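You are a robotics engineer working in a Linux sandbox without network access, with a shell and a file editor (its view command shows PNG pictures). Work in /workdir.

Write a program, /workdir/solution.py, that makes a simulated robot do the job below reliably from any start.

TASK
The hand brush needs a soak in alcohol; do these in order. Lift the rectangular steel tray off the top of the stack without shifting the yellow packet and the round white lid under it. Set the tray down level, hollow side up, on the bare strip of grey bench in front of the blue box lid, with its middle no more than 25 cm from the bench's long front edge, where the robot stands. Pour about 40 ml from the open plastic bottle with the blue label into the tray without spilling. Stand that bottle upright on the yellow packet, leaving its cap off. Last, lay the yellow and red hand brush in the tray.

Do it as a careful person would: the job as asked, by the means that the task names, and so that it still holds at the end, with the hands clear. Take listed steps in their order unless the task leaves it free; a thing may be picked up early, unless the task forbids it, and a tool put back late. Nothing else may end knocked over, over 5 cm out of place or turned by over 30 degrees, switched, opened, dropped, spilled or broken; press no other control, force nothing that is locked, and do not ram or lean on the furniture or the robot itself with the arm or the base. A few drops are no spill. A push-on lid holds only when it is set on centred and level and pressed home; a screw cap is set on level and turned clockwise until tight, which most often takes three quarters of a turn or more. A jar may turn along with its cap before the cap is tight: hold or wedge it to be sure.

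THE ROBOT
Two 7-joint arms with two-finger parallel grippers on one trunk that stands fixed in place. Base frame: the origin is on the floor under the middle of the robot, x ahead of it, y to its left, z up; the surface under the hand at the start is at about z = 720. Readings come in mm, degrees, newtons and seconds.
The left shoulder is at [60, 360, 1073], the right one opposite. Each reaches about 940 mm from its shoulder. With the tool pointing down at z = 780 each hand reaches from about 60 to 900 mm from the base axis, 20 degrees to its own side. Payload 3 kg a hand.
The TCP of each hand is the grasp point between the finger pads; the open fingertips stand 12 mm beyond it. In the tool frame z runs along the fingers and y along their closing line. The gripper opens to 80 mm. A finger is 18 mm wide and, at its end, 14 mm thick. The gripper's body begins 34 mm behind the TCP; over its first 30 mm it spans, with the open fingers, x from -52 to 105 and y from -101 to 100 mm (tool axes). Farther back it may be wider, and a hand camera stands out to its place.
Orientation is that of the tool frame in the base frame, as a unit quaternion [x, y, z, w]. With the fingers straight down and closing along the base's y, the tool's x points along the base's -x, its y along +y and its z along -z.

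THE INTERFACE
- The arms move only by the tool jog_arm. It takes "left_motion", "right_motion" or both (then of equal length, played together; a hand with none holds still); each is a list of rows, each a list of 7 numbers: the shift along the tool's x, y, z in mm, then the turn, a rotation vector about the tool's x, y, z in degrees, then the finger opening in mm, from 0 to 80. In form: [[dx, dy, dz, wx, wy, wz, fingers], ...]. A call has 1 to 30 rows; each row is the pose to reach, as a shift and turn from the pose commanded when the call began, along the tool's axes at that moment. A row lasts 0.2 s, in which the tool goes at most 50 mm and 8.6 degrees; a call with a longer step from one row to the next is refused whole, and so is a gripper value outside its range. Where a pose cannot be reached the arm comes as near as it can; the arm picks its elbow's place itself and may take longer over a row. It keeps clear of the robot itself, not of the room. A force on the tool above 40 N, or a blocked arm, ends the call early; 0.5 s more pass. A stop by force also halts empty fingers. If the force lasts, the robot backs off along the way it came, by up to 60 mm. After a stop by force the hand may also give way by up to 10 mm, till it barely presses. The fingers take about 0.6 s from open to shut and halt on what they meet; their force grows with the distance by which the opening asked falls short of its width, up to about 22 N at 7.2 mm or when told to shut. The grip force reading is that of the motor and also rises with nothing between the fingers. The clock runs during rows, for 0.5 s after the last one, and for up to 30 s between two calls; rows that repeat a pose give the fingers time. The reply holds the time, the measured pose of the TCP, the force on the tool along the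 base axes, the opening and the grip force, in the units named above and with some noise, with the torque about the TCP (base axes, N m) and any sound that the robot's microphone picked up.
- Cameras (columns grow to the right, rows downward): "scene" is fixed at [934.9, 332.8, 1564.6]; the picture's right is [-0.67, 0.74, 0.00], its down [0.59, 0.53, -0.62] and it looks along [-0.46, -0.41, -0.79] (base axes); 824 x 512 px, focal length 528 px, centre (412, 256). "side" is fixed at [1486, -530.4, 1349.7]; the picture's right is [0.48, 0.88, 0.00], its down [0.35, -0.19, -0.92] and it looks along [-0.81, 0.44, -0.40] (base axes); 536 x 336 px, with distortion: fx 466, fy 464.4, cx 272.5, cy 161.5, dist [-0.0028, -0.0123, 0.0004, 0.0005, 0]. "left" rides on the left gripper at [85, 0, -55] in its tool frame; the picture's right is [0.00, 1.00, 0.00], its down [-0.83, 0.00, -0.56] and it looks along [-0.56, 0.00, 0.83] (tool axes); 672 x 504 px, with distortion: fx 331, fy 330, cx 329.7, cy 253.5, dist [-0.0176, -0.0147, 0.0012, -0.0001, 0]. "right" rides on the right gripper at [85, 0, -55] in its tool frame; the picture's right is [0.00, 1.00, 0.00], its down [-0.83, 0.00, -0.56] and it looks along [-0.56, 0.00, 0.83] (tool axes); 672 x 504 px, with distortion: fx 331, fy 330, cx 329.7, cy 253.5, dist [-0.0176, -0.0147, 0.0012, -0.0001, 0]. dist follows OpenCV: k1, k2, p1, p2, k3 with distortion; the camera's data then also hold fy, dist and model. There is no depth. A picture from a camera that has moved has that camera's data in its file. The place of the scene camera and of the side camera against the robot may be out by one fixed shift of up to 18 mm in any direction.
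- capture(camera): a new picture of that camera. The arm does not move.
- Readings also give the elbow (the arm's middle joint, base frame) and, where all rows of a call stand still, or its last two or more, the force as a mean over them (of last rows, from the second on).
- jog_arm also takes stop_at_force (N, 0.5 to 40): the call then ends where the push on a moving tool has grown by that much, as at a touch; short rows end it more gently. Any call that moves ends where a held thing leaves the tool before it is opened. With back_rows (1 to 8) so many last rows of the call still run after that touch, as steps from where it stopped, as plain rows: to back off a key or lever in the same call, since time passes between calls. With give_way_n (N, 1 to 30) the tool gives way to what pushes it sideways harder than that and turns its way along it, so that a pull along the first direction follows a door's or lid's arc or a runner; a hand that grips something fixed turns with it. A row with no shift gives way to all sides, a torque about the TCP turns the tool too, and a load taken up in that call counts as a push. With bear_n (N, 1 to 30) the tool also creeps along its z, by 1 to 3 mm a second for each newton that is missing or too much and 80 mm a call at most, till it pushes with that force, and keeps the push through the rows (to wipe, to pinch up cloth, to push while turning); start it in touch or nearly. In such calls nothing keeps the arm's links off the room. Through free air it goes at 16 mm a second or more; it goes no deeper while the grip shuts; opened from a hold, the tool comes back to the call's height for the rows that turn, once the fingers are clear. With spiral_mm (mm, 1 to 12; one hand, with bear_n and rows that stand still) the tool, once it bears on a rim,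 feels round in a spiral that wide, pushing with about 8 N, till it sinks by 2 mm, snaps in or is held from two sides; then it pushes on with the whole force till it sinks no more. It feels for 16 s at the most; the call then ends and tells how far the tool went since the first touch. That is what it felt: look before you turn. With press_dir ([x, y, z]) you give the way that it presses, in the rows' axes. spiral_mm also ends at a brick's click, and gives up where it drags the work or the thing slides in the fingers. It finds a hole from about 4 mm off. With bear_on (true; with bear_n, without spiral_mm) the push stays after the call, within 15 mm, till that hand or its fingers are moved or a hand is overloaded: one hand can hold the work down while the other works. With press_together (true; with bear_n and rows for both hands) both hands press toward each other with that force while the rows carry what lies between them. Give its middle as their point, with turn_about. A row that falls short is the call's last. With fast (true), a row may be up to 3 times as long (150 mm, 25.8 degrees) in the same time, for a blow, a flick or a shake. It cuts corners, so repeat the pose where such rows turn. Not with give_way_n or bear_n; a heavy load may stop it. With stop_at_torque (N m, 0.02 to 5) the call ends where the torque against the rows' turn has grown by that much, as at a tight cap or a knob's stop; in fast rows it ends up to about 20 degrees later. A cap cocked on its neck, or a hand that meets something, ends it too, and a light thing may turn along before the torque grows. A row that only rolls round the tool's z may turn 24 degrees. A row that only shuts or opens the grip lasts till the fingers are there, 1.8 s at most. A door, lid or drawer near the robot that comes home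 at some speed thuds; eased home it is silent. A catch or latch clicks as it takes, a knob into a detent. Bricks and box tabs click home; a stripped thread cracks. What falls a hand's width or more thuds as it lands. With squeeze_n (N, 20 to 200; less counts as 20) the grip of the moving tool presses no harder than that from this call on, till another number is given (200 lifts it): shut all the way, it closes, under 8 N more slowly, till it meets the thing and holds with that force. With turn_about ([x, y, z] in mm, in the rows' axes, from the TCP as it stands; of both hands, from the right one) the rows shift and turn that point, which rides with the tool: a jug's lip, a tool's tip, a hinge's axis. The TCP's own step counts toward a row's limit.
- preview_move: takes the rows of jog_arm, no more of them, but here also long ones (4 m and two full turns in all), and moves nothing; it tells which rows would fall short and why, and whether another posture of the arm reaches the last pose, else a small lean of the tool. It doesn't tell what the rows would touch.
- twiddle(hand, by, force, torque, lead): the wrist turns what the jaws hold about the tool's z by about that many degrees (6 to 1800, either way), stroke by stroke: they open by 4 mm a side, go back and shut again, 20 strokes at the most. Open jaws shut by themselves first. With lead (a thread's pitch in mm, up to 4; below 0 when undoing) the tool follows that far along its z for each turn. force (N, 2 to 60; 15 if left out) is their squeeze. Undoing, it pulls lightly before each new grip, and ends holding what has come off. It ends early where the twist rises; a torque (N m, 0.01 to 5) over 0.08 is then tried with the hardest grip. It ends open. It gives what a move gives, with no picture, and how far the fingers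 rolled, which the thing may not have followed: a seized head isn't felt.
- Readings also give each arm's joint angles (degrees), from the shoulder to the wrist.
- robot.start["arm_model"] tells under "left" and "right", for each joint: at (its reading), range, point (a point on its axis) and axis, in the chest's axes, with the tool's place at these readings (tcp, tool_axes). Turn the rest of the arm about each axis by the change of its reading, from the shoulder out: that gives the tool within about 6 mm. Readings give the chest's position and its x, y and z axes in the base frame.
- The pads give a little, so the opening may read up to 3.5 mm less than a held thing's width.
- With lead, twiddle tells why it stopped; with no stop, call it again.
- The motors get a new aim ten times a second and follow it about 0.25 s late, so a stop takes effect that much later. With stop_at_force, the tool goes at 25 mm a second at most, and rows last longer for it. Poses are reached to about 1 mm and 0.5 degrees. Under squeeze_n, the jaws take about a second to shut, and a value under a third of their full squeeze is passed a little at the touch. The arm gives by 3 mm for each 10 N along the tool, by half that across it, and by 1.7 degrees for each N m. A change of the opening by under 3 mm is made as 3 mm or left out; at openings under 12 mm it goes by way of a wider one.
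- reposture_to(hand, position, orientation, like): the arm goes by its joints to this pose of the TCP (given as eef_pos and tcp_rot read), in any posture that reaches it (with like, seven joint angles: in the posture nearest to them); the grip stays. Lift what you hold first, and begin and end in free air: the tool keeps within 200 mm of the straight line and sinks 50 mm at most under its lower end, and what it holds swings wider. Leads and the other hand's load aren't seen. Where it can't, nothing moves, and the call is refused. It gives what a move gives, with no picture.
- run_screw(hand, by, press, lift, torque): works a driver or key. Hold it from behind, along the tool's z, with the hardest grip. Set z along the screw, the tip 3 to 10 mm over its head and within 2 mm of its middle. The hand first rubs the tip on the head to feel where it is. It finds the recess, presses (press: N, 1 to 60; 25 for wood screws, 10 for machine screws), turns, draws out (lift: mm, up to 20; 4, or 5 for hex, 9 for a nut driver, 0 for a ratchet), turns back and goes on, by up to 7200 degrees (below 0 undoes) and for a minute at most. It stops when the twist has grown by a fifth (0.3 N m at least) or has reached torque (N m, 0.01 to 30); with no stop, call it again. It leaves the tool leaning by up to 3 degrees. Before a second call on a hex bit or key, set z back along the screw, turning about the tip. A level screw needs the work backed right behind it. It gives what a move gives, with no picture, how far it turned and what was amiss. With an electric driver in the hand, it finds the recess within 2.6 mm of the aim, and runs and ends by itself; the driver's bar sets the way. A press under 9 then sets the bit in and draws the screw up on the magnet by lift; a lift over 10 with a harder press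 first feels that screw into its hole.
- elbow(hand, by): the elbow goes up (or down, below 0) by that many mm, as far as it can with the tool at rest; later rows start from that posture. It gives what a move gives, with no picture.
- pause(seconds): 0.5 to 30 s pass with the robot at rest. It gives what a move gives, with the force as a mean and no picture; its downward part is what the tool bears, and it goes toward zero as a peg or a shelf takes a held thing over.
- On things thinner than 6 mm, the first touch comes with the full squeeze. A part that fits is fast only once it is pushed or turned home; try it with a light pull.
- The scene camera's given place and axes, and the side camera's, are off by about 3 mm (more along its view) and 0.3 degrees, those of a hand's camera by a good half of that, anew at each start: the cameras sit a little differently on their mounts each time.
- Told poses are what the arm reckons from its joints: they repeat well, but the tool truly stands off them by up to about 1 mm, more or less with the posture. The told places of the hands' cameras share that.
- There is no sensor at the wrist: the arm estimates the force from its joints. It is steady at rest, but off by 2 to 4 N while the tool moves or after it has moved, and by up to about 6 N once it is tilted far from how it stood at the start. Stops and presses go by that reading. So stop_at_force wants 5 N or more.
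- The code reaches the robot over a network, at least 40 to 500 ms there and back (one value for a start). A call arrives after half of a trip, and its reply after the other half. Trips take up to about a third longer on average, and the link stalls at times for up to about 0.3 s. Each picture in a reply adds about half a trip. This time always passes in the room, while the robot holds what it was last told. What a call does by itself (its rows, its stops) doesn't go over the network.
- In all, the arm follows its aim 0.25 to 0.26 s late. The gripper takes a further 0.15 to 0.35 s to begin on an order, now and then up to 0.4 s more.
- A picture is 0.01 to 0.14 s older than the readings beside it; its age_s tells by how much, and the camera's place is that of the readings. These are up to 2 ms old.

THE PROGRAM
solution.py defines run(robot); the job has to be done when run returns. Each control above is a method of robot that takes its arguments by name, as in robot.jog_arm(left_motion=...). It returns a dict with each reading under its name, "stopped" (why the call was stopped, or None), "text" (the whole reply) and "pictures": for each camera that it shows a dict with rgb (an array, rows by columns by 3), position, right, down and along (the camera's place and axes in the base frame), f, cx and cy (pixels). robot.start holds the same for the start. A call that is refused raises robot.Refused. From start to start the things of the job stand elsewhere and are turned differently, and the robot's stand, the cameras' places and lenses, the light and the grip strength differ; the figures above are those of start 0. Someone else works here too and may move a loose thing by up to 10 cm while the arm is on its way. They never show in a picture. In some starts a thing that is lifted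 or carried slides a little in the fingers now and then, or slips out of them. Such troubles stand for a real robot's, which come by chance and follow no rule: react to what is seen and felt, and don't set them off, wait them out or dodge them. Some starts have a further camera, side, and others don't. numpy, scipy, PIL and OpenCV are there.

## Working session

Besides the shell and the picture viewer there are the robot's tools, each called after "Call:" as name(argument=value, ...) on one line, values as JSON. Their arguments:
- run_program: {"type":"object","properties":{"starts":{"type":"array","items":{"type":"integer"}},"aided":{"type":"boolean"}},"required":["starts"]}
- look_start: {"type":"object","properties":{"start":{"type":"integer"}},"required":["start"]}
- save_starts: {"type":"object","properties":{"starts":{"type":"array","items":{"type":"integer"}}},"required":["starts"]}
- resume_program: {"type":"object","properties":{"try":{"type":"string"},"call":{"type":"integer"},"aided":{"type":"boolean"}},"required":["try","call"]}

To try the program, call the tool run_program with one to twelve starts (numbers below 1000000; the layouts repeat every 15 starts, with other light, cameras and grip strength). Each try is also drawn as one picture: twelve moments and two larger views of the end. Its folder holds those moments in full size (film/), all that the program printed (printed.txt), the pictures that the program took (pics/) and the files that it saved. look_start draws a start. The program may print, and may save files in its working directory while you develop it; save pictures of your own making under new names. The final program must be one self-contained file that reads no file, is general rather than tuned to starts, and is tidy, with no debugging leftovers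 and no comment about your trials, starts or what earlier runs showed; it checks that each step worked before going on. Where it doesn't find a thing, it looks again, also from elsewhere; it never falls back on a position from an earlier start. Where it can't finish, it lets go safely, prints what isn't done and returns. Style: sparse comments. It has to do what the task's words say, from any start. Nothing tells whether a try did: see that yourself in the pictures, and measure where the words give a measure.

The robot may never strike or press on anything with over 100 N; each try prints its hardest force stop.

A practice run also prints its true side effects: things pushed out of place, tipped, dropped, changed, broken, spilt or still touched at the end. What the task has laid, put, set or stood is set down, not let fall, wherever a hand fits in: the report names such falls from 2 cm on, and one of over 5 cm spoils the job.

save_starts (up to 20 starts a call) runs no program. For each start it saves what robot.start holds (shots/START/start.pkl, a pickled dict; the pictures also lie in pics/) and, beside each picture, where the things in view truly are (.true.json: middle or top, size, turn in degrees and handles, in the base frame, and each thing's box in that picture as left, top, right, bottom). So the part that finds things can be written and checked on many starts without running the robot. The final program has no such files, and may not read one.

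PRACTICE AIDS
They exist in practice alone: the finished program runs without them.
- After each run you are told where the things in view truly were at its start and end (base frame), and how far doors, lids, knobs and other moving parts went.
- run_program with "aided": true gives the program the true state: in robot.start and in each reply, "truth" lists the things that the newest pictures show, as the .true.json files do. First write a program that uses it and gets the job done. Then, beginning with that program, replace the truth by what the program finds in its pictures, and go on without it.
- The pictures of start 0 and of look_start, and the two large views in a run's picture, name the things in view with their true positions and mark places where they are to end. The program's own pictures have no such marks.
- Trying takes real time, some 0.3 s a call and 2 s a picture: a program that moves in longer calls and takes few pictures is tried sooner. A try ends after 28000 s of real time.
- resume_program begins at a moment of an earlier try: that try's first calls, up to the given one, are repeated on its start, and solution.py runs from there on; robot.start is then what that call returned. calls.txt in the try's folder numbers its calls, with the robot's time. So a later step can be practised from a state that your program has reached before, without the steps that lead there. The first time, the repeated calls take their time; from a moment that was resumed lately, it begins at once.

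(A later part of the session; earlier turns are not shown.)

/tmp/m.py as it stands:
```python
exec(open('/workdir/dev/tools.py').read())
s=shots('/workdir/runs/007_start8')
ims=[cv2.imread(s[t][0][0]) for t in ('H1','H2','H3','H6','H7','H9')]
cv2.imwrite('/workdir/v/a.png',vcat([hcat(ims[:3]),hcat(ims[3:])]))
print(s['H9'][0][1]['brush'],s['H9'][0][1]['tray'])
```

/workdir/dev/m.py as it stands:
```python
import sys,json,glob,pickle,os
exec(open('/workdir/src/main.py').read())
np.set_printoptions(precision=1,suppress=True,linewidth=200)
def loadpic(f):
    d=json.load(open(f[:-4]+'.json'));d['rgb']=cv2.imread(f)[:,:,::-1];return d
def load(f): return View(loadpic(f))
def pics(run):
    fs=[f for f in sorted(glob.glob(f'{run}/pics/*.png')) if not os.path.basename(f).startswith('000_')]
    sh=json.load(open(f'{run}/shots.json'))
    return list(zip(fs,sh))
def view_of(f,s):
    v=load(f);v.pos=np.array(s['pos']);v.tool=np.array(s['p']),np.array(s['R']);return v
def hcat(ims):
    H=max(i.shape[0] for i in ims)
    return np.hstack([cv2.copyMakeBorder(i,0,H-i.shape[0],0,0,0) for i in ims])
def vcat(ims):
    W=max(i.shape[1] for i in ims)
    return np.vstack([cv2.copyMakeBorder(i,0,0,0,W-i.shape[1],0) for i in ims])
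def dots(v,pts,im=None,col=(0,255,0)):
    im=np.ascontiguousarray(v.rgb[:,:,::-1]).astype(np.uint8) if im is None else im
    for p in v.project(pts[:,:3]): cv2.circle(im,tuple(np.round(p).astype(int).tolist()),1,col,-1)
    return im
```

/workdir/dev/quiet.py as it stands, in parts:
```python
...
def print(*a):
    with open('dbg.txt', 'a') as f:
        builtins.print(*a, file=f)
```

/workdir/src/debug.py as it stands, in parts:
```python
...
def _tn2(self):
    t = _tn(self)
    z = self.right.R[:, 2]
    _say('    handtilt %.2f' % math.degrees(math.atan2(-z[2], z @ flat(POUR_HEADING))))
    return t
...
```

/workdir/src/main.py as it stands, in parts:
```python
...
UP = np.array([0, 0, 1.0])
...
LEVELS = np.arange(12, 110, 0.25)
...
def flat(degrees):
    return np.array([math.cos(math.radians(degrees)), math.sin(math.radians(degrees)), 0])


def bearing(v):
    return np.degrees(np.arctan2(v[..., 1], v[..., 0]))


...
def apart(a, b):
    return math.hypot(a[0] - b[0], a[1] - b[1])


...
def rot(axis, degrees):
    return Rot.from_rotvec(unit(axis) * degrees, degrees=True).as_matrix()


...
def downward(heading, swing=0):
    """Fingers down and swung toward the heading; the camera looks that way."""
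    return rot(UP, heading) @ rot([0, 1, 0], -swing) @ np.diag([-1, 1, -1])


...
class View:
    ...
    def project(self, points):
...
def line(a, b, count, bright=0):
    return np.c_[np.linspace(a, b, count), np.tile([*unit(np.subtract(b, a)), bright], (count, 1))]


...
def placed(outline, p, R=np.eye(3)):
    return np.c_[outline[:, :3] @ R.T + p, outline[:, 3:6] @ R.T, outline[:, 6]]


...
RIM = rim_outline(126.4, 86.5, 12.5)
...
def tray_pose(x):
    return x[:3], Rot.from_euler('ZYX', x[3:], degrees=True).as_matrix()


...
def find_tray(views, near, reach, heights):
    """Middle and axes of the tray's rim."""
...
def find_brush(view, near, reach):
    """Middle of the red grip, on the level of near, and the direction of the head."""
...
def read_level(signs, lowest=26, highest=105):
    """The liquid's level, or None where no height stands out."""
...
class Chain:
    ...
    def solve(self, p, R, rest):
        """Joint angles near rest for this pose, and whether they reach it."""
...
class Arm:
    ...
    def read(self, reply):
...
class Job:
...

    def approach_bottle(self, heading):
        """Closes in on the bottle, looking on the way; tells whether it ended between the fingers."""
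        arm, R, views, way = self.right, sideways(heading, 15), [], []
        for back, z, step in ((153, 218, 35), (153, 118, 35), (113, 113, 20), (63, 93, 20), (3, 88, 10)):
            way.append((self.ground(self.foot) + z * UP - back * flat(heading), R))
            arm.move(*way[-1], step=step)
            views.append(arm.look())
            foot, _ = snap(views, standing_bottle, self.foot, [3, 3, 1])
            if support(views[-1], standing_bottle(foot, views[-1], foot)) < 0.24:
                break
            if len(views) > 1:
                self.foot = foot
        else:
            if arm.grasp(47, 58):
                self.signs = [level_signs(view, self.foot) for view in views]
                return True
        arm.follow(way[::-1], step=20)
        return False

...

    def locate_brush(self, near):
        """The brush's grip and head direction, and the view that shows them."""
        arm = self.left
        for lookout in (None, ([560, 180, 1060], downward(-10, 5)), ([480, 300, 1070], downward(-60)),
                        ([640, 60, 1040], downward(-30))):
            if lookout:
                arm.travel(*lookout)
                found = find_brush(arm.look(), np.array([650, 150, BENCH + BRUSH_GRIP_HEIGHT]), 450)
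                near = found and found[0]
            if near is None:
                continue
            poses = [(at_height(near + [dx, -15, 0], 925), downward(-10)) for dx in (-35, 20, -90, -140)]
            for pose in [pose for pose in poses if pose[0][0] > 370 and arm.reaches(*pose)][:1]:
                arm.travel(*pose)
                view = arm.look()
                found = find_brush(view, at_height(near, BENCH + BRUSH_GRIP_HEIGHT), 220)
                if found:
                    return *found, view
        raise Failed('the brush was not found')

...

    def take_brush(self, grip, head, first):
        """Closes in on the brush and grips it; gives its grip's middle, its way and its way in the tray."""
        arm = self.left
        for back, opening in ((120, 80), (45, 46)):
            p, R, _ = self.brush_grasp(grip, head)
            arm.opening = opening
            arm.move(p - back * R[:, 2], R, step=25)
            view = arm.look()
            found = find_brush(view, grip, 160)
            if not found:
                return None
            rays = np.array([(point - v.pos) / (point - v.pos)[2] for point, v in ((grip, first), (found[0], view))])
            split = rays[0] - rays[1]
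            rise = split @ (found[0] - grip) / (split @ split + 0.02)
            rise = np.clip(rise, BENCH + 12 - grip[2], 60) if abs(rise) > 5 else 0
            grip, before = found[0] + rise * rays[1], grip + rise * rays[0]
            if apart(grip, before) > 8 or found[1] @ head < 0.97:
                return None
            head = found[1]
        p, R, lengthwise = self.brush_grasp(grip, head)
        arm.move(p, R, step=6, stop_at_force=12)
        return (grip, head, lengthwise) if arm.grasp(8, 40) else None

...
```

```bash
cd /workdir && cat > /tmp/r.py <<'E'
exec(open('/workdir/dev/m.py').read())
seen={}
for k in range(20):
    st=pickle.load(open(f'shots/{k}/start.pkl','rb'))
    th={t['name']:t for f in glob.glob(f'shots/{k}/pics/*.true.json') for t in (lambda d:d if isinstance(d,list) else d['things'])(json.load(open(f)))}
    print(k,th['yellow hand brush']['centre'],th['alcohol refill bottle']['centre'],st['chest position'],np.round(bearing(np.array(st['chest axes'][0])),1))
st=pickle.load(open('shots/0/start.pkl','rb'))
ch=Chain(st,'left');print(ch.points,ch.tcp,ch.low,ch.high)
rest=np.array([15, 10, 10, 140, 0, 40, 0.])
head=flat(-73)
for c in ([820,62],[820,12],[870,112],[870,62],[870,12]):
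  for a in (-16,0,12):
    out=[]
    for swing in (0,7,12):
        for lean in np.arange(0,35,1):
            p=np.array([*c,740])+a*head
            R=rot(head,-lean)@downward(-73,swing)
            if R[0,2]<R[0,2]*0+downward(-73,swing)[0,2]-1e-6: R=rot(head,lean)@downward(-73,swing)
            q,ok=ch.solve(p,R,rest)
            if ok: break
        out.append((swing,int(lean),int(q[3])))
    print(c,a,out)
E
python3 /tmp/r.py
```

```text
0 [820.0, 62.0, 732.0] [275.0, -195.0, 795.0] [-0.0, 0.4, 1073.2] -0.0
1 [870.0, 112.0, 732.0] [386.0, -75.0, 795.0] [-0.1, -0.2, 1072.9] -0.0
2 [870.0, 112.0, 732.0] [393.0, -254.0, 795.0] [-0.1, -0.1, 1073.2] -0.0
3 [820.0, 62.0, 732.0] [483.0, -346.0, 795.0] [0.0, 0.1, 1073.0] 0.0
4 [820.0, 112.0, 732.0] [420.0, -232.0, 795.0] [-0.2, -0.2, 1073.0] -0.0
5 [820.0, 62.0, 732.0] [402.0, -351.0, 795.0] [-0.2, -0.1, 1073.1] 0.0
6 [820.0, 62.0, 732.0] [362.0, -130.0, 795.0] [0.1, 0.1, 1073.1] -0.0
7 [820.0, 62.0, 732.0] [504.0, -39.0, 795.0] [0.1, -0.1, 1073.0] -0.0
8 [870.0, 112.0, 732.0] [383.0, -257.0, 795.0] [0.1, 0.0, 1072.9] -0.0
9 [870.0, 112.0, 732.0] [387.0, -306.0, 795.0] [-0.0, -0.1, 1073.0] -0.0
10 [820.0, 62.0, 732.0] [469.0, -382.0, 795.0] [0.0, -0.1, 1073.1] 0.0
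11 [820.0, 62.0, 732.0] [287.0, -350.0, 795.0] [-0.1, 0.1, 1073.0] -0.0
12 [820.0, 12.0, 732.0] [348.0, -279.0, 795.0] [-0.0, 0.2, 1072.9] -0.0
13 [820.0, 62.0, 732.0] [346.0, -385.0, 795.0] [-0.1, 0.0, 1073.0] -0.0
14 [820.0, 112.0, 732.0] [456.0, -298.0, 795.0] [-0.0, -0.1, 1073.1] 0.0
15 [820.0, 62.0, 732.0] [275.0, -195.0, 795.0] [-0.1, 0.1, 1073.0] -0.0
16 [870.0, 112.0, 732.0] [386.0, -75.0, 795.0] [0.1, 0.2, 1073.0] -0.0
17 [870.0, 112.0, 732.0] [393.0, -254.0, 795.0] [-0.0, -0.0, 1072.9] -0.0
18 [820.0, 62.0, 732.0] [483.0, -346.0, 795.0] [0.1, 0.0, 1073.2] -0.0
19 [820.0, 112.0, 732.0] [420.0, -232.0, 795.0] [0.0, 0.0, 1073.1] -0.0
[[  60.1  360.4 1073.2]
 [  60.1  360.4 1073.2]
 [ -17.2  367.7 1379.5]
 [  61.3  352.6 1399.7]
 [ 427.3  287.5 1272.9]
 [ 427.3  287.5 1272.9]
 [ 514.2  272.7 1166. ]] [ 514.4  272.8 1066. ] [-164.  -99. -164.    6. -164.  -33. -209.] [164.  99. 164. 174. 164. 179. 119.]
[820, 62] -16 [(0, 4, 27), (7, 0, 37), (12, 0, 47)]
[820, 62] 0 [(0, 8, 26), (7, 2, 26), (12, 0, 35)]
[820, 62] 12 [(0, 11, 26), (7, 5, 26), (12, 2, 28)]
[820, 12] -16 [(0, 12, 26), (7, 6, 26), (12, 2, 26)]
[820, 12] 0 [(0, 18, 26), (7, 11, 26), (12, 7, 26)]
[820, 12] 12 [(0, 23, 26), (7, 15, 26), (12, 11, 26)]
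[870, 112] -16 [(0, 17, 26), (7, 12, 26), (12, 9, 26)]
[870, 112] 0 [(0, 22, 26), (7, 16, 26), (12, 13, 26)]
[870, 112] 12 [(0, 26, 26), (7, 20, 26), (12, 16, 26)]
[870, 62] -16 [(0, 26, 26), (7, 20, 26), (12, 16, 26)]
[870, 62] 0 [(0, 34, 26), (7, 26, 26), (12, 22, 26)]
[870, 62] 12 [(0, 34, 24), (7, 32, 26), (12, 27, 26)]
[870, 12] -16 [(0, 34, 38), (7, 34, 26), (12, 29, 26)]
[870, 12] 0 [(0, 34, 38), (7, 34, 38), (12, 34, 29)]
[870, 12] 12 [(0, 34, 37), (7, 34, 38), (12, 34, 38)]
```

```bash
cd /workdir && python3 - <<'E'
exec(open('/workdir/dev/m.py').read())
ps=pics('runs/010_start22')
print([ (i+1,p[1]['who'][0]) for i,p in enumerate(ps) if p[1]['hand']=='left'])
ims=[]
for i,p in enumerate(ps):
    if p[1]['who'][0]=='watch_tray':
        v=view_of(*p); uv=v.project(np.array([405,214,737.])).astype(int)
        im=dots(v,placed(RIM[::3],[405,214,737],rot(UP,90)))
        ims.append(cv2.resize(im[max(uv[1]-90,0):uv[1]+90,max(uv[0]-110,0):uv[0]+110],None,fx=3,fy=3,interpolation=cv2.INTER_CUBIC))
cv2.imwrite('v/a.png',vcat([hcat(ims[:2]),hcat(ims[2:4])]))
E
grep -n "fits" runs/010_start2*/dbg.txt | cut -c1-100 | head -50
```

```text
[(1, 'survey'), (3, 'survey'), (5, 'locate_tray'), (7, 'carry_tray'), (8, '_lower2'), (9, 'locate_tray'), (16, 'watch_tray'), (17, 'watch_tray'), (18, 'watch_tray'), (25, 'watch_tray'), (26, 'watch_tray'), (27, 'watch_tray')]
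runs/010_start20/dbg.txt:16:    fits [0.76, 0.75, 0.74, 0.73, 0.45]
runs/010_start20/dbg.txt:23:    fits [0.74, 0.74, 0.73, 0.56, 0.47]
runs/010_start20/dbg.txt:27:    fits [0.65, 0.4, 0.36, 0.36, 0.31]
runs/010_start20/dbg.txt:43:    fits [0.82, 0.82, 0.82, 0.82, 0.48]
runs/010_start20/dbg.txt:69:    fits [0.61, 0.51, 0.47, 0.41, 0.23]
runs/010_start20/dbg.txt:98:    fits [0.57, 0.45, 0.3, 0.28, 0.15]
runs/010_start20/dbg.txt:182:    fits [0.64, 0.63, 0.4, 0.4, 0.26]
runs/010_start21/dbg.txt:16:    fits [0.52, 0.5, 0.32, 0.22, 0.22]
runs/010_start21/dbg.txt:23:    fits [0.75, 0.74, 0.74, 0.74, 0.74]
runs/010_start21/dbg.txt:27:    fits [0.6, 0.35, 0.3, 0.3, 0.26]
runs/010_start21/dbg.txt:42:    fits [0.76, 0.75, 0.74, 0.64, 0.59]
runs/010_start21/dbg.txt:46:    fits [0.64, 0.4, 0.29, 0.28, 0.26]
runs/010_start21/dbg.txt:62:    fits [0.79, 0.78, 0.54, 0.43, 0.42]
runs/010_start21/dbg.txt:88:    fits [0.57, 0.41, 0.41, 0.32, 0.29]
runs/010_start21/dbg.txt:117:    fits [0.51, 0.42, 0.3, 0.25, 0.2]
runs/010_start21/dbg.txt:211:    fits [0.57, 0.41, 0.41, 0.23, 0.23]
runs/010_start22/dbg.txt:16:    fits [0.71, 0.37, 0.35, 0.33, 0.3]
runs/010_start22/dbg.txt:23:    fits [0.67, 0.66, 0.66, 0.37, 0.36]
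runs/010_start22/dbg.txt:27:    fits [0.53, 0.35, 0.26, 0.25, 0.24]
runs/010_start22/dbg.txt:44:    fits [0.71, 0.71, 0.71, 0.71, 0.54]
runs/010_start22/dbg.txt:69:    fits [0.4, 0.4, 0.39, 0.35, 0.27]
runs/010_start22/dbg.txt:73:    fits [0.37, 0.29, 0.16, 0.16, 0.12]
runs/010_start22/dbg.txt:78:    fits [0.49, 0.44, 0.4, 0.38, 0.26]
runs/010_start22/dbg.txt:106:    fits [0.42, 0.39, 0.34, 0.32, 0.25]
runs/010_start22/dbg.txt:110:    fits [0.37, 0.32, 0.19, 0.14, 0.11]
runs/010_start22/dbg.txt:114:    fits [0.4, 0.4, 0.32, 0.22, 0.14]
runs/010_start23/dbg.txt:16:    fits [0.65, 0.35, 0.34, 0.3, 0.3]
runs/010_start23/dbg.txt:23:    fits [0.76, 0.76, 0.75, 0.41, 0.41]
runs/010_start23/dbg.txt:27:    fits [0.64, 0.37, 0.35, 0.34, 0.32]
runs/010_start23/dbg.txt:42:    fits [0.77, 0.77, 0.77, 0.77, 0.45]
runs/010_start23/dbg.txt:46:    fits [0.66, 0.41, 0.4, 0.37, 0.29]
runs/010_start23/dbg.txt:62:    fits [0.77, 0.77, 0.48, 0.48, 0.44]
runs/010_start23/dbg.txt:88:    fits [0.6, 0.6, 0.59, 0.41, 0.4]
runs/010_start23/dbg.txt:117:    fits [0.5, 0.47, 0.41, 0.4, 0.28]
runs/010_start23/dbg.txt:206:    fits [0.6, 0.6, 0.6, 0.43, 0.42]
```

View /workdir/v/a.png

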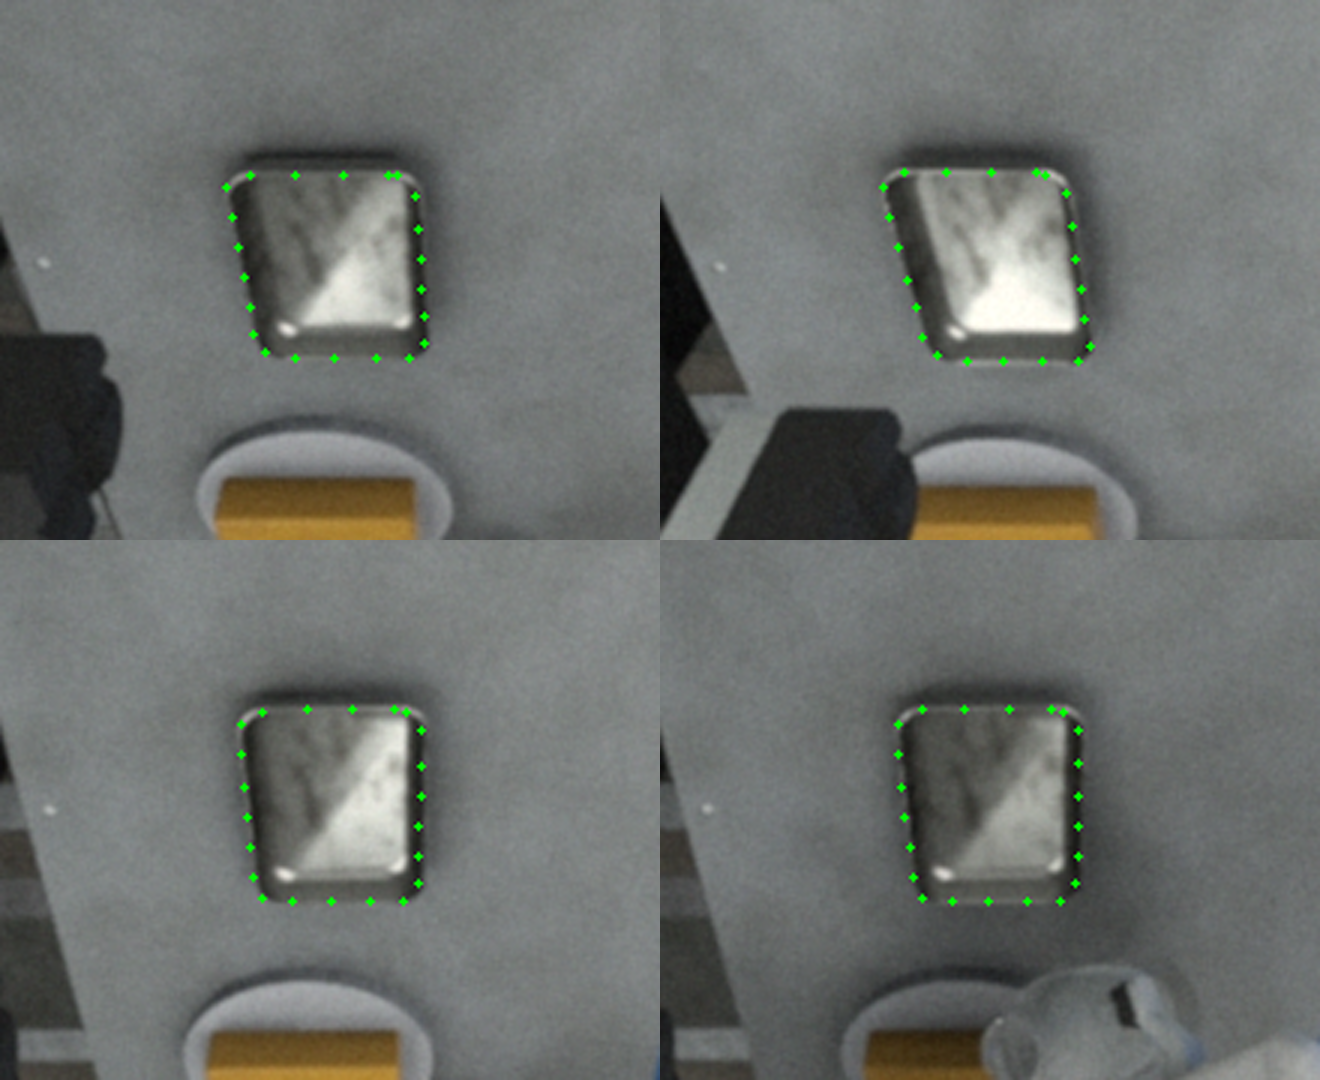

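```bash
cd /workdir && cat > /tmp/w.py <<'E'
exec(open('/workdir/dev/m.py').read().replace("main.py').read())","main.py').read().replace('return tray_pose(x) if fit > 0.47 else None','return [(f[0],f[1]) for f in sorted(fits,key=lambda f:-f[1])]'))"))
T={'010_start20':[404,213],'010_start21':[399,215],'010_start22':[405,214],'010_start23':[453,265]}
B={'010_start20':[820,62],'010_start21':[820,62],'010_start23':[870,112]}
for r,t in T.items():
    ps=pics('runs/'+r)
    for i,p in enumerate(ps):
        if p[1]['who'][0]=='watch_tray':
            v=view_of(*p);f=find_tray([v],np.array([*t,737.]),130,[737])
            far=find_tray([v],np.array([t[0]+150,t[1]+100,737.]),80,[737])
            print(r,i+1,[(round(apart(x,t),1),round(float(s),2)) for x,s in f[:4]],'elsewhere',round(far[0][1],2))
    if r in B:
        g=np.array([*B[r],0])-30.5*flat(-73)
        for i,p in enumerate(ps):
            if p[1]['who'][0] in('locate_brush','take_brush'):
                v=view_of(*p)
                print('  brush',i+1,[np.round(rot(UP,73)@(find_brush(v,g+z*UP,160)[0]-g),1).tolist() for z in (739,742,743)])
E
python3 /tmp/w.py; grep -n "tilt_now\|handtilt\|read_level\|tilt_leaving" runs/010_start20/dbg.txt runs/010_start21/dbg.txt runs/010_start23/dbg.txt | awk -F: '{printf "%s |", $3} END{print ""}' | sed 's/  */ /g; s/> tilt_now/T/g; s/handtilt/h/g; s/> read_level/\n L/g'
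```

```text
010_start20 16 [(1.9, 0.62), (12.7, 0.46), (11.7, 0.46), (13.3, 0.45)] elsewhere 0.17
010_start20 23 [(2.5, 0.57), (12.0, 0.45), (26.4, 0.3), (24.1, 0.18)] elsewhere 0.2
010_start20 43 [(1.6, 0.63), (16.7, 0.42), (15.1, 0.41), (17.7, 0.39)] elsewhere 0.2
  brush 44 [[2.1, -1.7, 739.0], [0.4, -4.1, 742.0], [-0.1, -4.8, 743.0]]
  brush 45 [[0.8, -0.8, 739.0], [0.5, -2.3, 742.0], [0.3, -2.7, 743.0]]
  brush 46 [[1.3, -0.5, 739.0], [0.2, -1.2, 742.0], [-0.3, -1.5, 743.0]]
  brush 47 [[2.2, -0.5, 739.0], [0.4, -1.3, 742.0], [-0.3, -1.5, 743.0]]
010_start21 19 [(1.8, 0.57), (13.3, 0.44), (14.3, 0.44), (19.2, 0.31)] elsewhere 0.15
010_start21 26 [(4.1, 0.51), (14.5, 0.41), (24.2, 0.3), (41.1, 0.26)] elsewhere 0.16
010_start21 48 [(2.2, 0.57), (16.5, 0.41), (17.5, 0.41), (14.5, 0.41)] elsewhere 0.18
  brush 49 [[0.5, 0.3, 739.0], [-1.1, -2.1, 742.0], [-1.7, -3.0, 743.0]]
  brush 50 [[-0.1, 0.7, 739.0], [-0.6, -0.7, 742.0], [-0.6, -1.2, 743.0]]
  brush 51 [[3.1, 0.3, 739.0], [1.7, -0.4, 742.0], [1.3, -0.7, 743.0]]
  brush 52 [[3.1, 0.7, 739.0], [1.3, -0.1, 742.0], [0.7, -0.3, 743.0]]
010_start22 16 [(1.7, 0.49), (13.4, 0.39), (17.7, 0.27), (37.2, 0.21)] elsewhere 0.14
010_start22 17 [(5.9, 0.37), (15.6, 0.29), (21.9, 0.16), (19.5, 0.14)] elsewhere 0.15
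010_start22 18 [(4.4, 0.5), (2.0, 0.44), (8.9, 0.4), (14.4, 0.39)] elsewhere 0.18
010_start22 25 [(2.9, 0.43), (3.4, 0.33), (12.4, 0.33), (11.2, 0.29)] elsewhere 0.17
010_start22 26 [(2.4, 0.37), (17.0, 0.3), (36.7, 0.29), (90.9, 0.18)] elsewhere 0.14
010_start22 27 [(3.4, 0.39), (12.7, 0.33), (12.4, 0.32), (29.3, 0.24)] elsewhere 0.14
010_start23 19 [(2.1, 0.6), (12.9, 0.44), (12.9, 0.44), (13.8, 0.41)] elsewhere 0.18
010_start23 26 [(0.9, 0.5), (2.3, 0.48), (14.3, 0.4), (12.8, 0.4)] elsewhere 0.16
010_start23 47 [(1.9, 0.6), (13.3, 0.42), (15.1, 0.41), (15.4, 0.41)] elsewhere 0.18
  brush 48 [[1.4, -3.7, 739.0], [0.2, -6.6, 742.0], [-0.2, -7.5, 743.0]]
  brush 49 [[0.3, -1.4, 739.0], [-0.1, -2.9, 742.0], [-0.2, -3.3, 743.0]]
  brush 50 [[1.9, -1.6, 739.0], [0.4, -3.1, 742.0], [0.2, -3.6, 743.0]]
  brush 51 [[3.9, -0.8, 739.0], [1.8, -2.3, 742.0], [1.3, -2.8, 743.0]]
  brush 52 [[-2.0, 23.6, 739.0], [-2.0, 21.1, 742.0], [-2.0, 20.4, 743.0]]
 
 L 65.50 | > tilt_leaving 86.01 | T 0.07 | h 15.13 | T 24.84 | h 39.92 | T 49.92 | h 65.00 | T 59.08 | h 77.16 | T 70.88 | h 89.08 | T 73.84 | h 92.15 | T 75.37 | h 94.20 | T 77.47 | h 96.25 | T 80.76 | h 98.31 | T 82.48 | h 100.05 | T 84.46 | h 102.01 | T 85.77 | h 103.35 | T 85.79 | h 103.35 | 
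 L 46.50 | 
 L 49.00 | 
 L 68.75 | > tilt_leaving 85.29 | T -0.23 | h 15.31 | T 25.01 | h 40.56 | T 49.47 | h 65.01 | T 61.37 | h 76.96 | T 73.38 | h 89.03 | T 75.00 | h 90.62 | T 77.29 | h 92.92 | T 77.77 | h 95.03 | T 79.77 | h 96.72 | T 81.56 | h 98.77 | T 83.53 | h 100.77 | T 84.70 | h 101.96 | T 84.98 | h 102.22 | T 85.54 | h 102.79 | T 85.57 | h 102.79 | 
 L 47.75 | 
 L 48.00 | 
 L 76.50 | > tilt_leaving 83.62 | T -0.11 | h 15.64 | T 24.96 | h 40.73 | T 47.59 | h 63.31 | T 59.98 | h 75.46 | T 71.72 | h 87.44 | T 73.41 | h 88.92 | T 75.77 | h 91.08 | T 77.63 | h 92.92 | T 80.04 | h 95.33 | T 81.88 | h 97.18 | T 83.22 | h 98.46 | T 83.22 | h 98.46 | T 83.55 | h 98.82 | T 83.57 | h 98.82 | 
 L 59.00 | 
 L 60.75 |
```

```bash
cd /workdir && cat > dev/slides.py <<'E'
import sys,re
for r in sys.argv[1:]:
    t=0;last=None;out=[];who='';tilt=0
    for l in open(r+'/dbg.txt'):
        m=re.match(r'(\d+) (\w) (\w+)',l)
        if m: t=int(m[1]);who=m[3]
        m=re.search(r'tilt_now (\S+)',l)
        if m: tilt=float(m[1])
        m=re.search(r'snap check \(\[(.*)\]',l)
        if m:
            x=[float(a) for a in m[1].split(',')]
            if last and abs(x[3]-last[1][3])>0.45: out.append(f"{last[0]}-{t}s {who}@{tilt:.0f} {last[1][3]-x[3]:+.1f}")
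            last=(t,x)
    print(r.split('/')[-1],'; '.join(out))
E
python3 dev/slides.py runs/008_* runs/010_*
cat > dev/walls.py <<'E'
exec(open('/workdir/dev/m.py').read())
rows=[]
for r in sys.argv[1:]:
    W=pickle.load(open(r+'/walls.pkl','rb'));ims=[]
    for im,s,who in W:
        im=cv2.cvtColor(cv2.resize(im[:,25:-25],(100,int(len(im)*1.5)),interpolation=cv2.INTER_CUBIC),cv2.COLOR_GRAY2BGR)
        for z in range(20,110,10):
            y=int((LEVELS[-1]-z)*3);cv2.line(im,(0,y),(5,y),(0,255,0),1)
            if not ims: cv2.putText(im,str(z),(6,y+4),0,0.35,(0,255,0))
        L=read_level([s])
        if L: y=int((LEVELS[-1]-L)*3);cv2.line(im,(90,y),(100,y),(0,0,255),1);cv2.putText(im,str(L),(50,12),0,0.4,(0,0,255))
        cv2.putText(im,who[:7],(0,len(im)-4),0,0.4,(255,128,0))
        ims.append(im)
    cv2.putText(ims[0],r.split('start')[-1],(0,12),0,0.5,(0,255,255))
    rows.append(hcat(ims))
cv2.imwrite('/workdir/v/a.png',vcat(rows))
E
python3 dev/walls.py runs/008_start20 runs/010_start2[013]
```

```text
008_start20 60-71s _read2@0 +6.3; 107-109s _read2@85 -0.9
008_start21 
010_start20 83-87s tip@50 -3.0; 97-100s tip@77 +1.2; 114-120s tip@86 -0.6
010_start21 100-102s tip@77 -1.6; 102-104s tip@78 +0.6; 104-106s tip@80 -0.6
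010_start22 56-67s dose@0 +3.2
010_start23 104-107s tip@48 +0.5; 107-110s tip@60 -0.6; 110-113s tip@72 +0.6; 127-129s tip@83 -0.6; 129-135s pause@84 +0.5; 135-142s tip@84 -0.5
```

View /workdir/v/a.png

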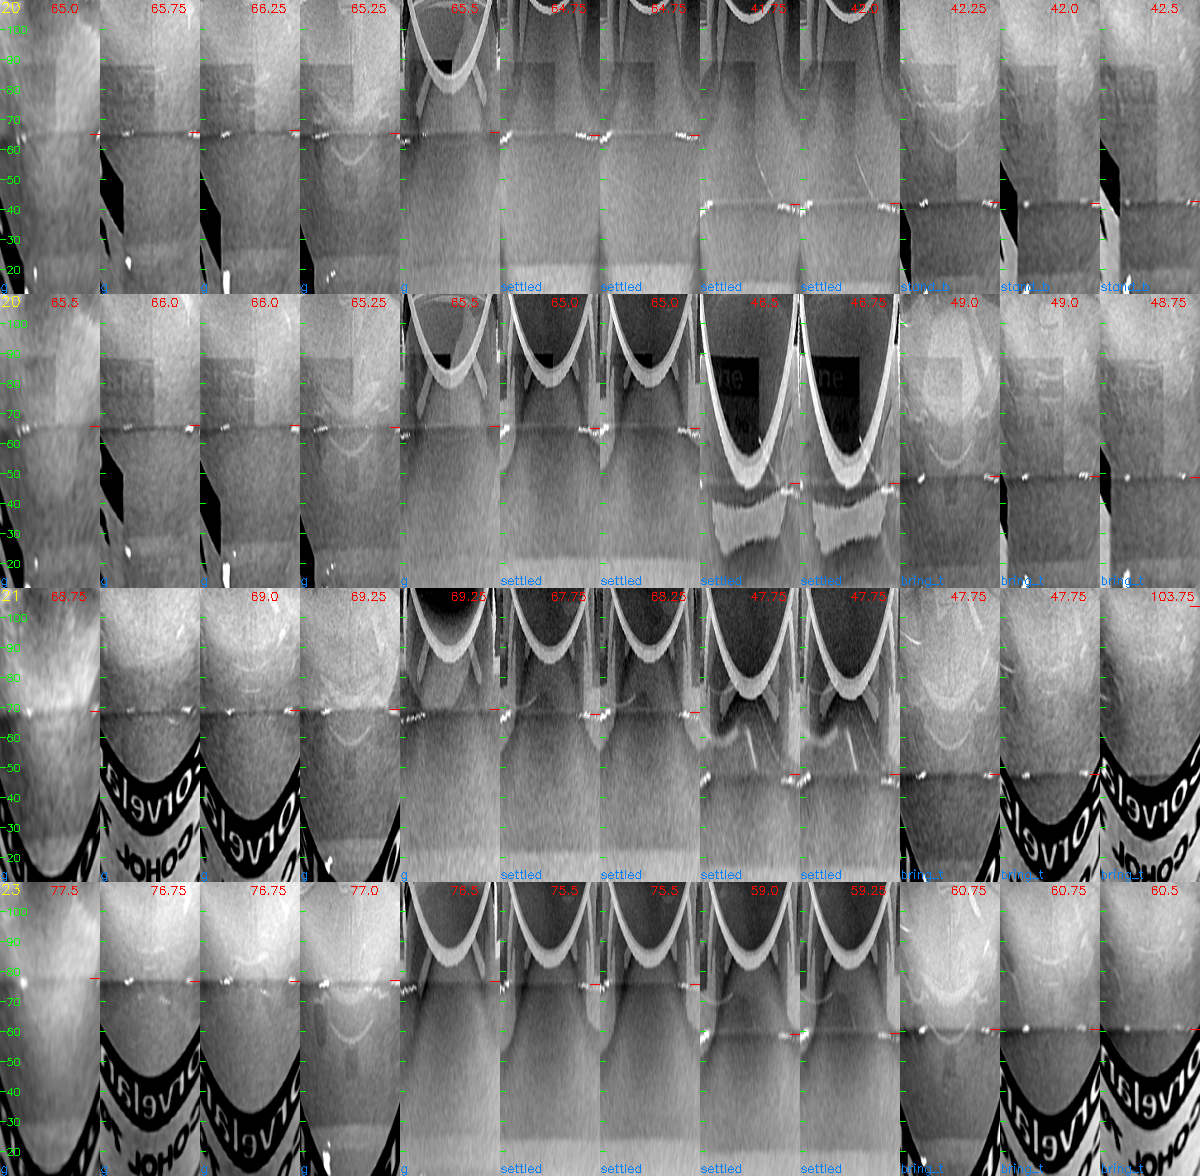

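```bash
cd /workdir && for s in 23 20; do echo == $s; grep "snap check\|snap calib\|tilt_now\|snap approach" runs/010_start$s/dbg.txt | sed 's/ *snap //; s/ *> tilt_now/   T/' | tr -d '\n' | sed 's/check/\ncheck/g; s/approach_bottle/\napp/g'; echo; done; sed -n 1,200p dev/aid1.py | grep -n "pause\|tip\|tilt" | head -40
```

```text
== 23
calibrate ([0.09, 2.44, -1.35], 0.63)calibrate ([3.43, 1.2, -0.05], 0.50)
app ([381.21, -251.71, 714.95], 0.42)
app ([382.3, -255.71, 718.58], 0.41)
app ([382.73, -256.89, 719.31], 0.40)
app ([382.93, -257.37, 719.28], 0.39)
app ([382.98, -257.06, 719.04], 0.39)
check ([-0.08, 0.9, -0.19, 0.34, 0.32], 0.52)
check ([0.57, 1.21, 0.44, 0.31, 0.35], 0.54)
check ([0.46, 1.13, 0.38, 0.34, 0.36], 0.54)
check ([0.46, 1.13, 0.39, 0.35, 0.34], 0.54)
check ([0.41, 1.13, 0.41, 0.34, 0.33], 0.54)   T -0.11
check ([1.0, 1.09, 0.66, 0.4, 0.26], 0.50)   T 24.96
check ([0.99, 1.03, -0.14, 0.31, 0.24], 0.45)   T 47.59
check ([1.17, 1.11, -0.06, -0.18, 0.15], 0.46)   T 59.98
check ([1.42, 1.28, -0.43, 0.44, 0.15], 0.45)   T 71.72
check ([1.2, 1.32, -0.52, -0.11, 0.1], 0.44)   T 73.41
check ([1.29, 1.16, -0.57, -0.17, 0.11], 0.43)   T 75.77
check ([1.19, 1.49, -0.33, -0.13, 0.12], 0.41)   T 77.63
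check ([1.59, 1.48, -0.48, -0.12, 0.14], 0.42)   T 80.04
check ([1.1, 0.9, -0.8, -0.09, 0.1], 0.41)   T 81.88
check ([1.16, 1.25, -0.09, -0.2, 0.03], 0.39)   T 83.22
check ([1.19, 1.12, -0.75, -0.24, 0.07], 0.41)   T 83.22
check ([1.16, 1.27, -0.5, 0.39, 0.2], 0.39)   T 83.55
check ([1.32, 1.21, -0.75, -0.15, 0.09], 0.40)   T 83.57
check ([0.52, 1.16, 0.46, 0.34, 0.27], 0.57)
check ([0.12, 0.92, 0.39, 0.39, 0.25], 0.53)
check ([0.13, 0.93, 0.36, 0.5, 0.27], 0.56)
check ([1.07, 0.52, -0.33, 0.38, 0.17], 0.51)
check ([0.19, 0.94, 0.3, 0.32, 0.25], 0.53)
== 20
calibrate ([0.69, -0.58, 0.56], 0.44)calibrate ([2.5, -0.57, 0.8], 0.49)
app ([402.42, -345.44, 715.12], 0.39)
app ([402.89, -350.07, 719.32], 0.38)
app ([402.87, -350.38, 719.45], 0.40)
app ([402.89, -350.27, 719.43], 0.41)
app ([402.99, -350.91, 719.6], 0.42)
check ([-0.03, 1.15, 0.13, 0.1, 0.45], 0.48)
check ([0.37, 0.73, -0.3, -0.02, 0.41], 0.53)
check ([0.1, 0.54, 0.02, -0.01, 0.52], 0.54)
check ([0.13, 0.54, -0.01, 0.01, 0.52], 0.55)
check ([0.12, 0.52, 0.0, 0.02, 0.5], 0.55)   T 0.07
check ([-0.12, 0.82, 0.11, 0.05, 0.39], 0.51)   T 24.84
check ([-0.58, 1.0, 0.34, -0.01, 0.55], 0.48)   T 49.92
check ([-6.77, 0.64, -0.86, 3.02, 0.59], 0.45)   T 59.08
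check ([-6.77, 0.59, -0.42, 3.25, 0.66], 0.42)   T 70.88
check ([-7.1, 0.9, -0.56, 3.39, 0.8], 0.40)   T 73.84
check ([-6.29, 0.59, -3.02, 3.76, 0.26], 0.38)   T 75.37
check ([-6.66, 0.6, -3.02, 3.68, 0.36], 0.38)   T 77.47
check ([-5.57, 0.81, 0.82, 2.49, 0.63], 0.42)   T 80.76
check ([-5.5, 0.46, 0.58, 2.53, 0.47], 0.37)   T 82.48
check ([-5.79, 0.64, 1.02, 2.42, 0.59], 0.36)   T 84.46
check ([-5.51, 0.66, 0.71, 2.58, 0.62], 0.33)   T 85.77
check ([-5.52, 0.64, 0.65, 2.46, 0.56], 0.34)   T 85.79
check ([-5.05, 0.56, -0.46, 3.04, 0.56], 0.57)
check ([-5.02, 0.75, -0.69, 3.07, 0.48], 0.57)
check ([-5.04, 0.76, -0.67, 3.06, 0.49], 0.57)
check ([-5.6, 0.42, -0.27, 3.01, 0.62], 0.56)
check ([-5.04, 1.05, -0.25, 3.02, 0.51], 0.52)
67:def volume(tilt):
70:    t = math.radians(tilt)
87:                print('   moved', t['name'], t['centre'], t['yaw'], t['tilt'])
```

```bash
cd /workdir && python3 - <<'E'
exec(open('/workdir/dev/m.py').read())
ims=[]
for r,idx in (('010_start23',(-8,-6)),('010_start20',(-8,-6))):
    ps=[p for p in pics('runs/'+r) if p[1]['who'][0]=='check']
    tn=[p for p in ps if p[1]['who'][1]=='tilt_now']
    ims.append(hcat([cv2.imread(tn[0][0]),cv2.imread(tn[-1][0])]))
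cv2.imwrite('v/a.png',vcat(ims))
E
```

```text
(no output)
```

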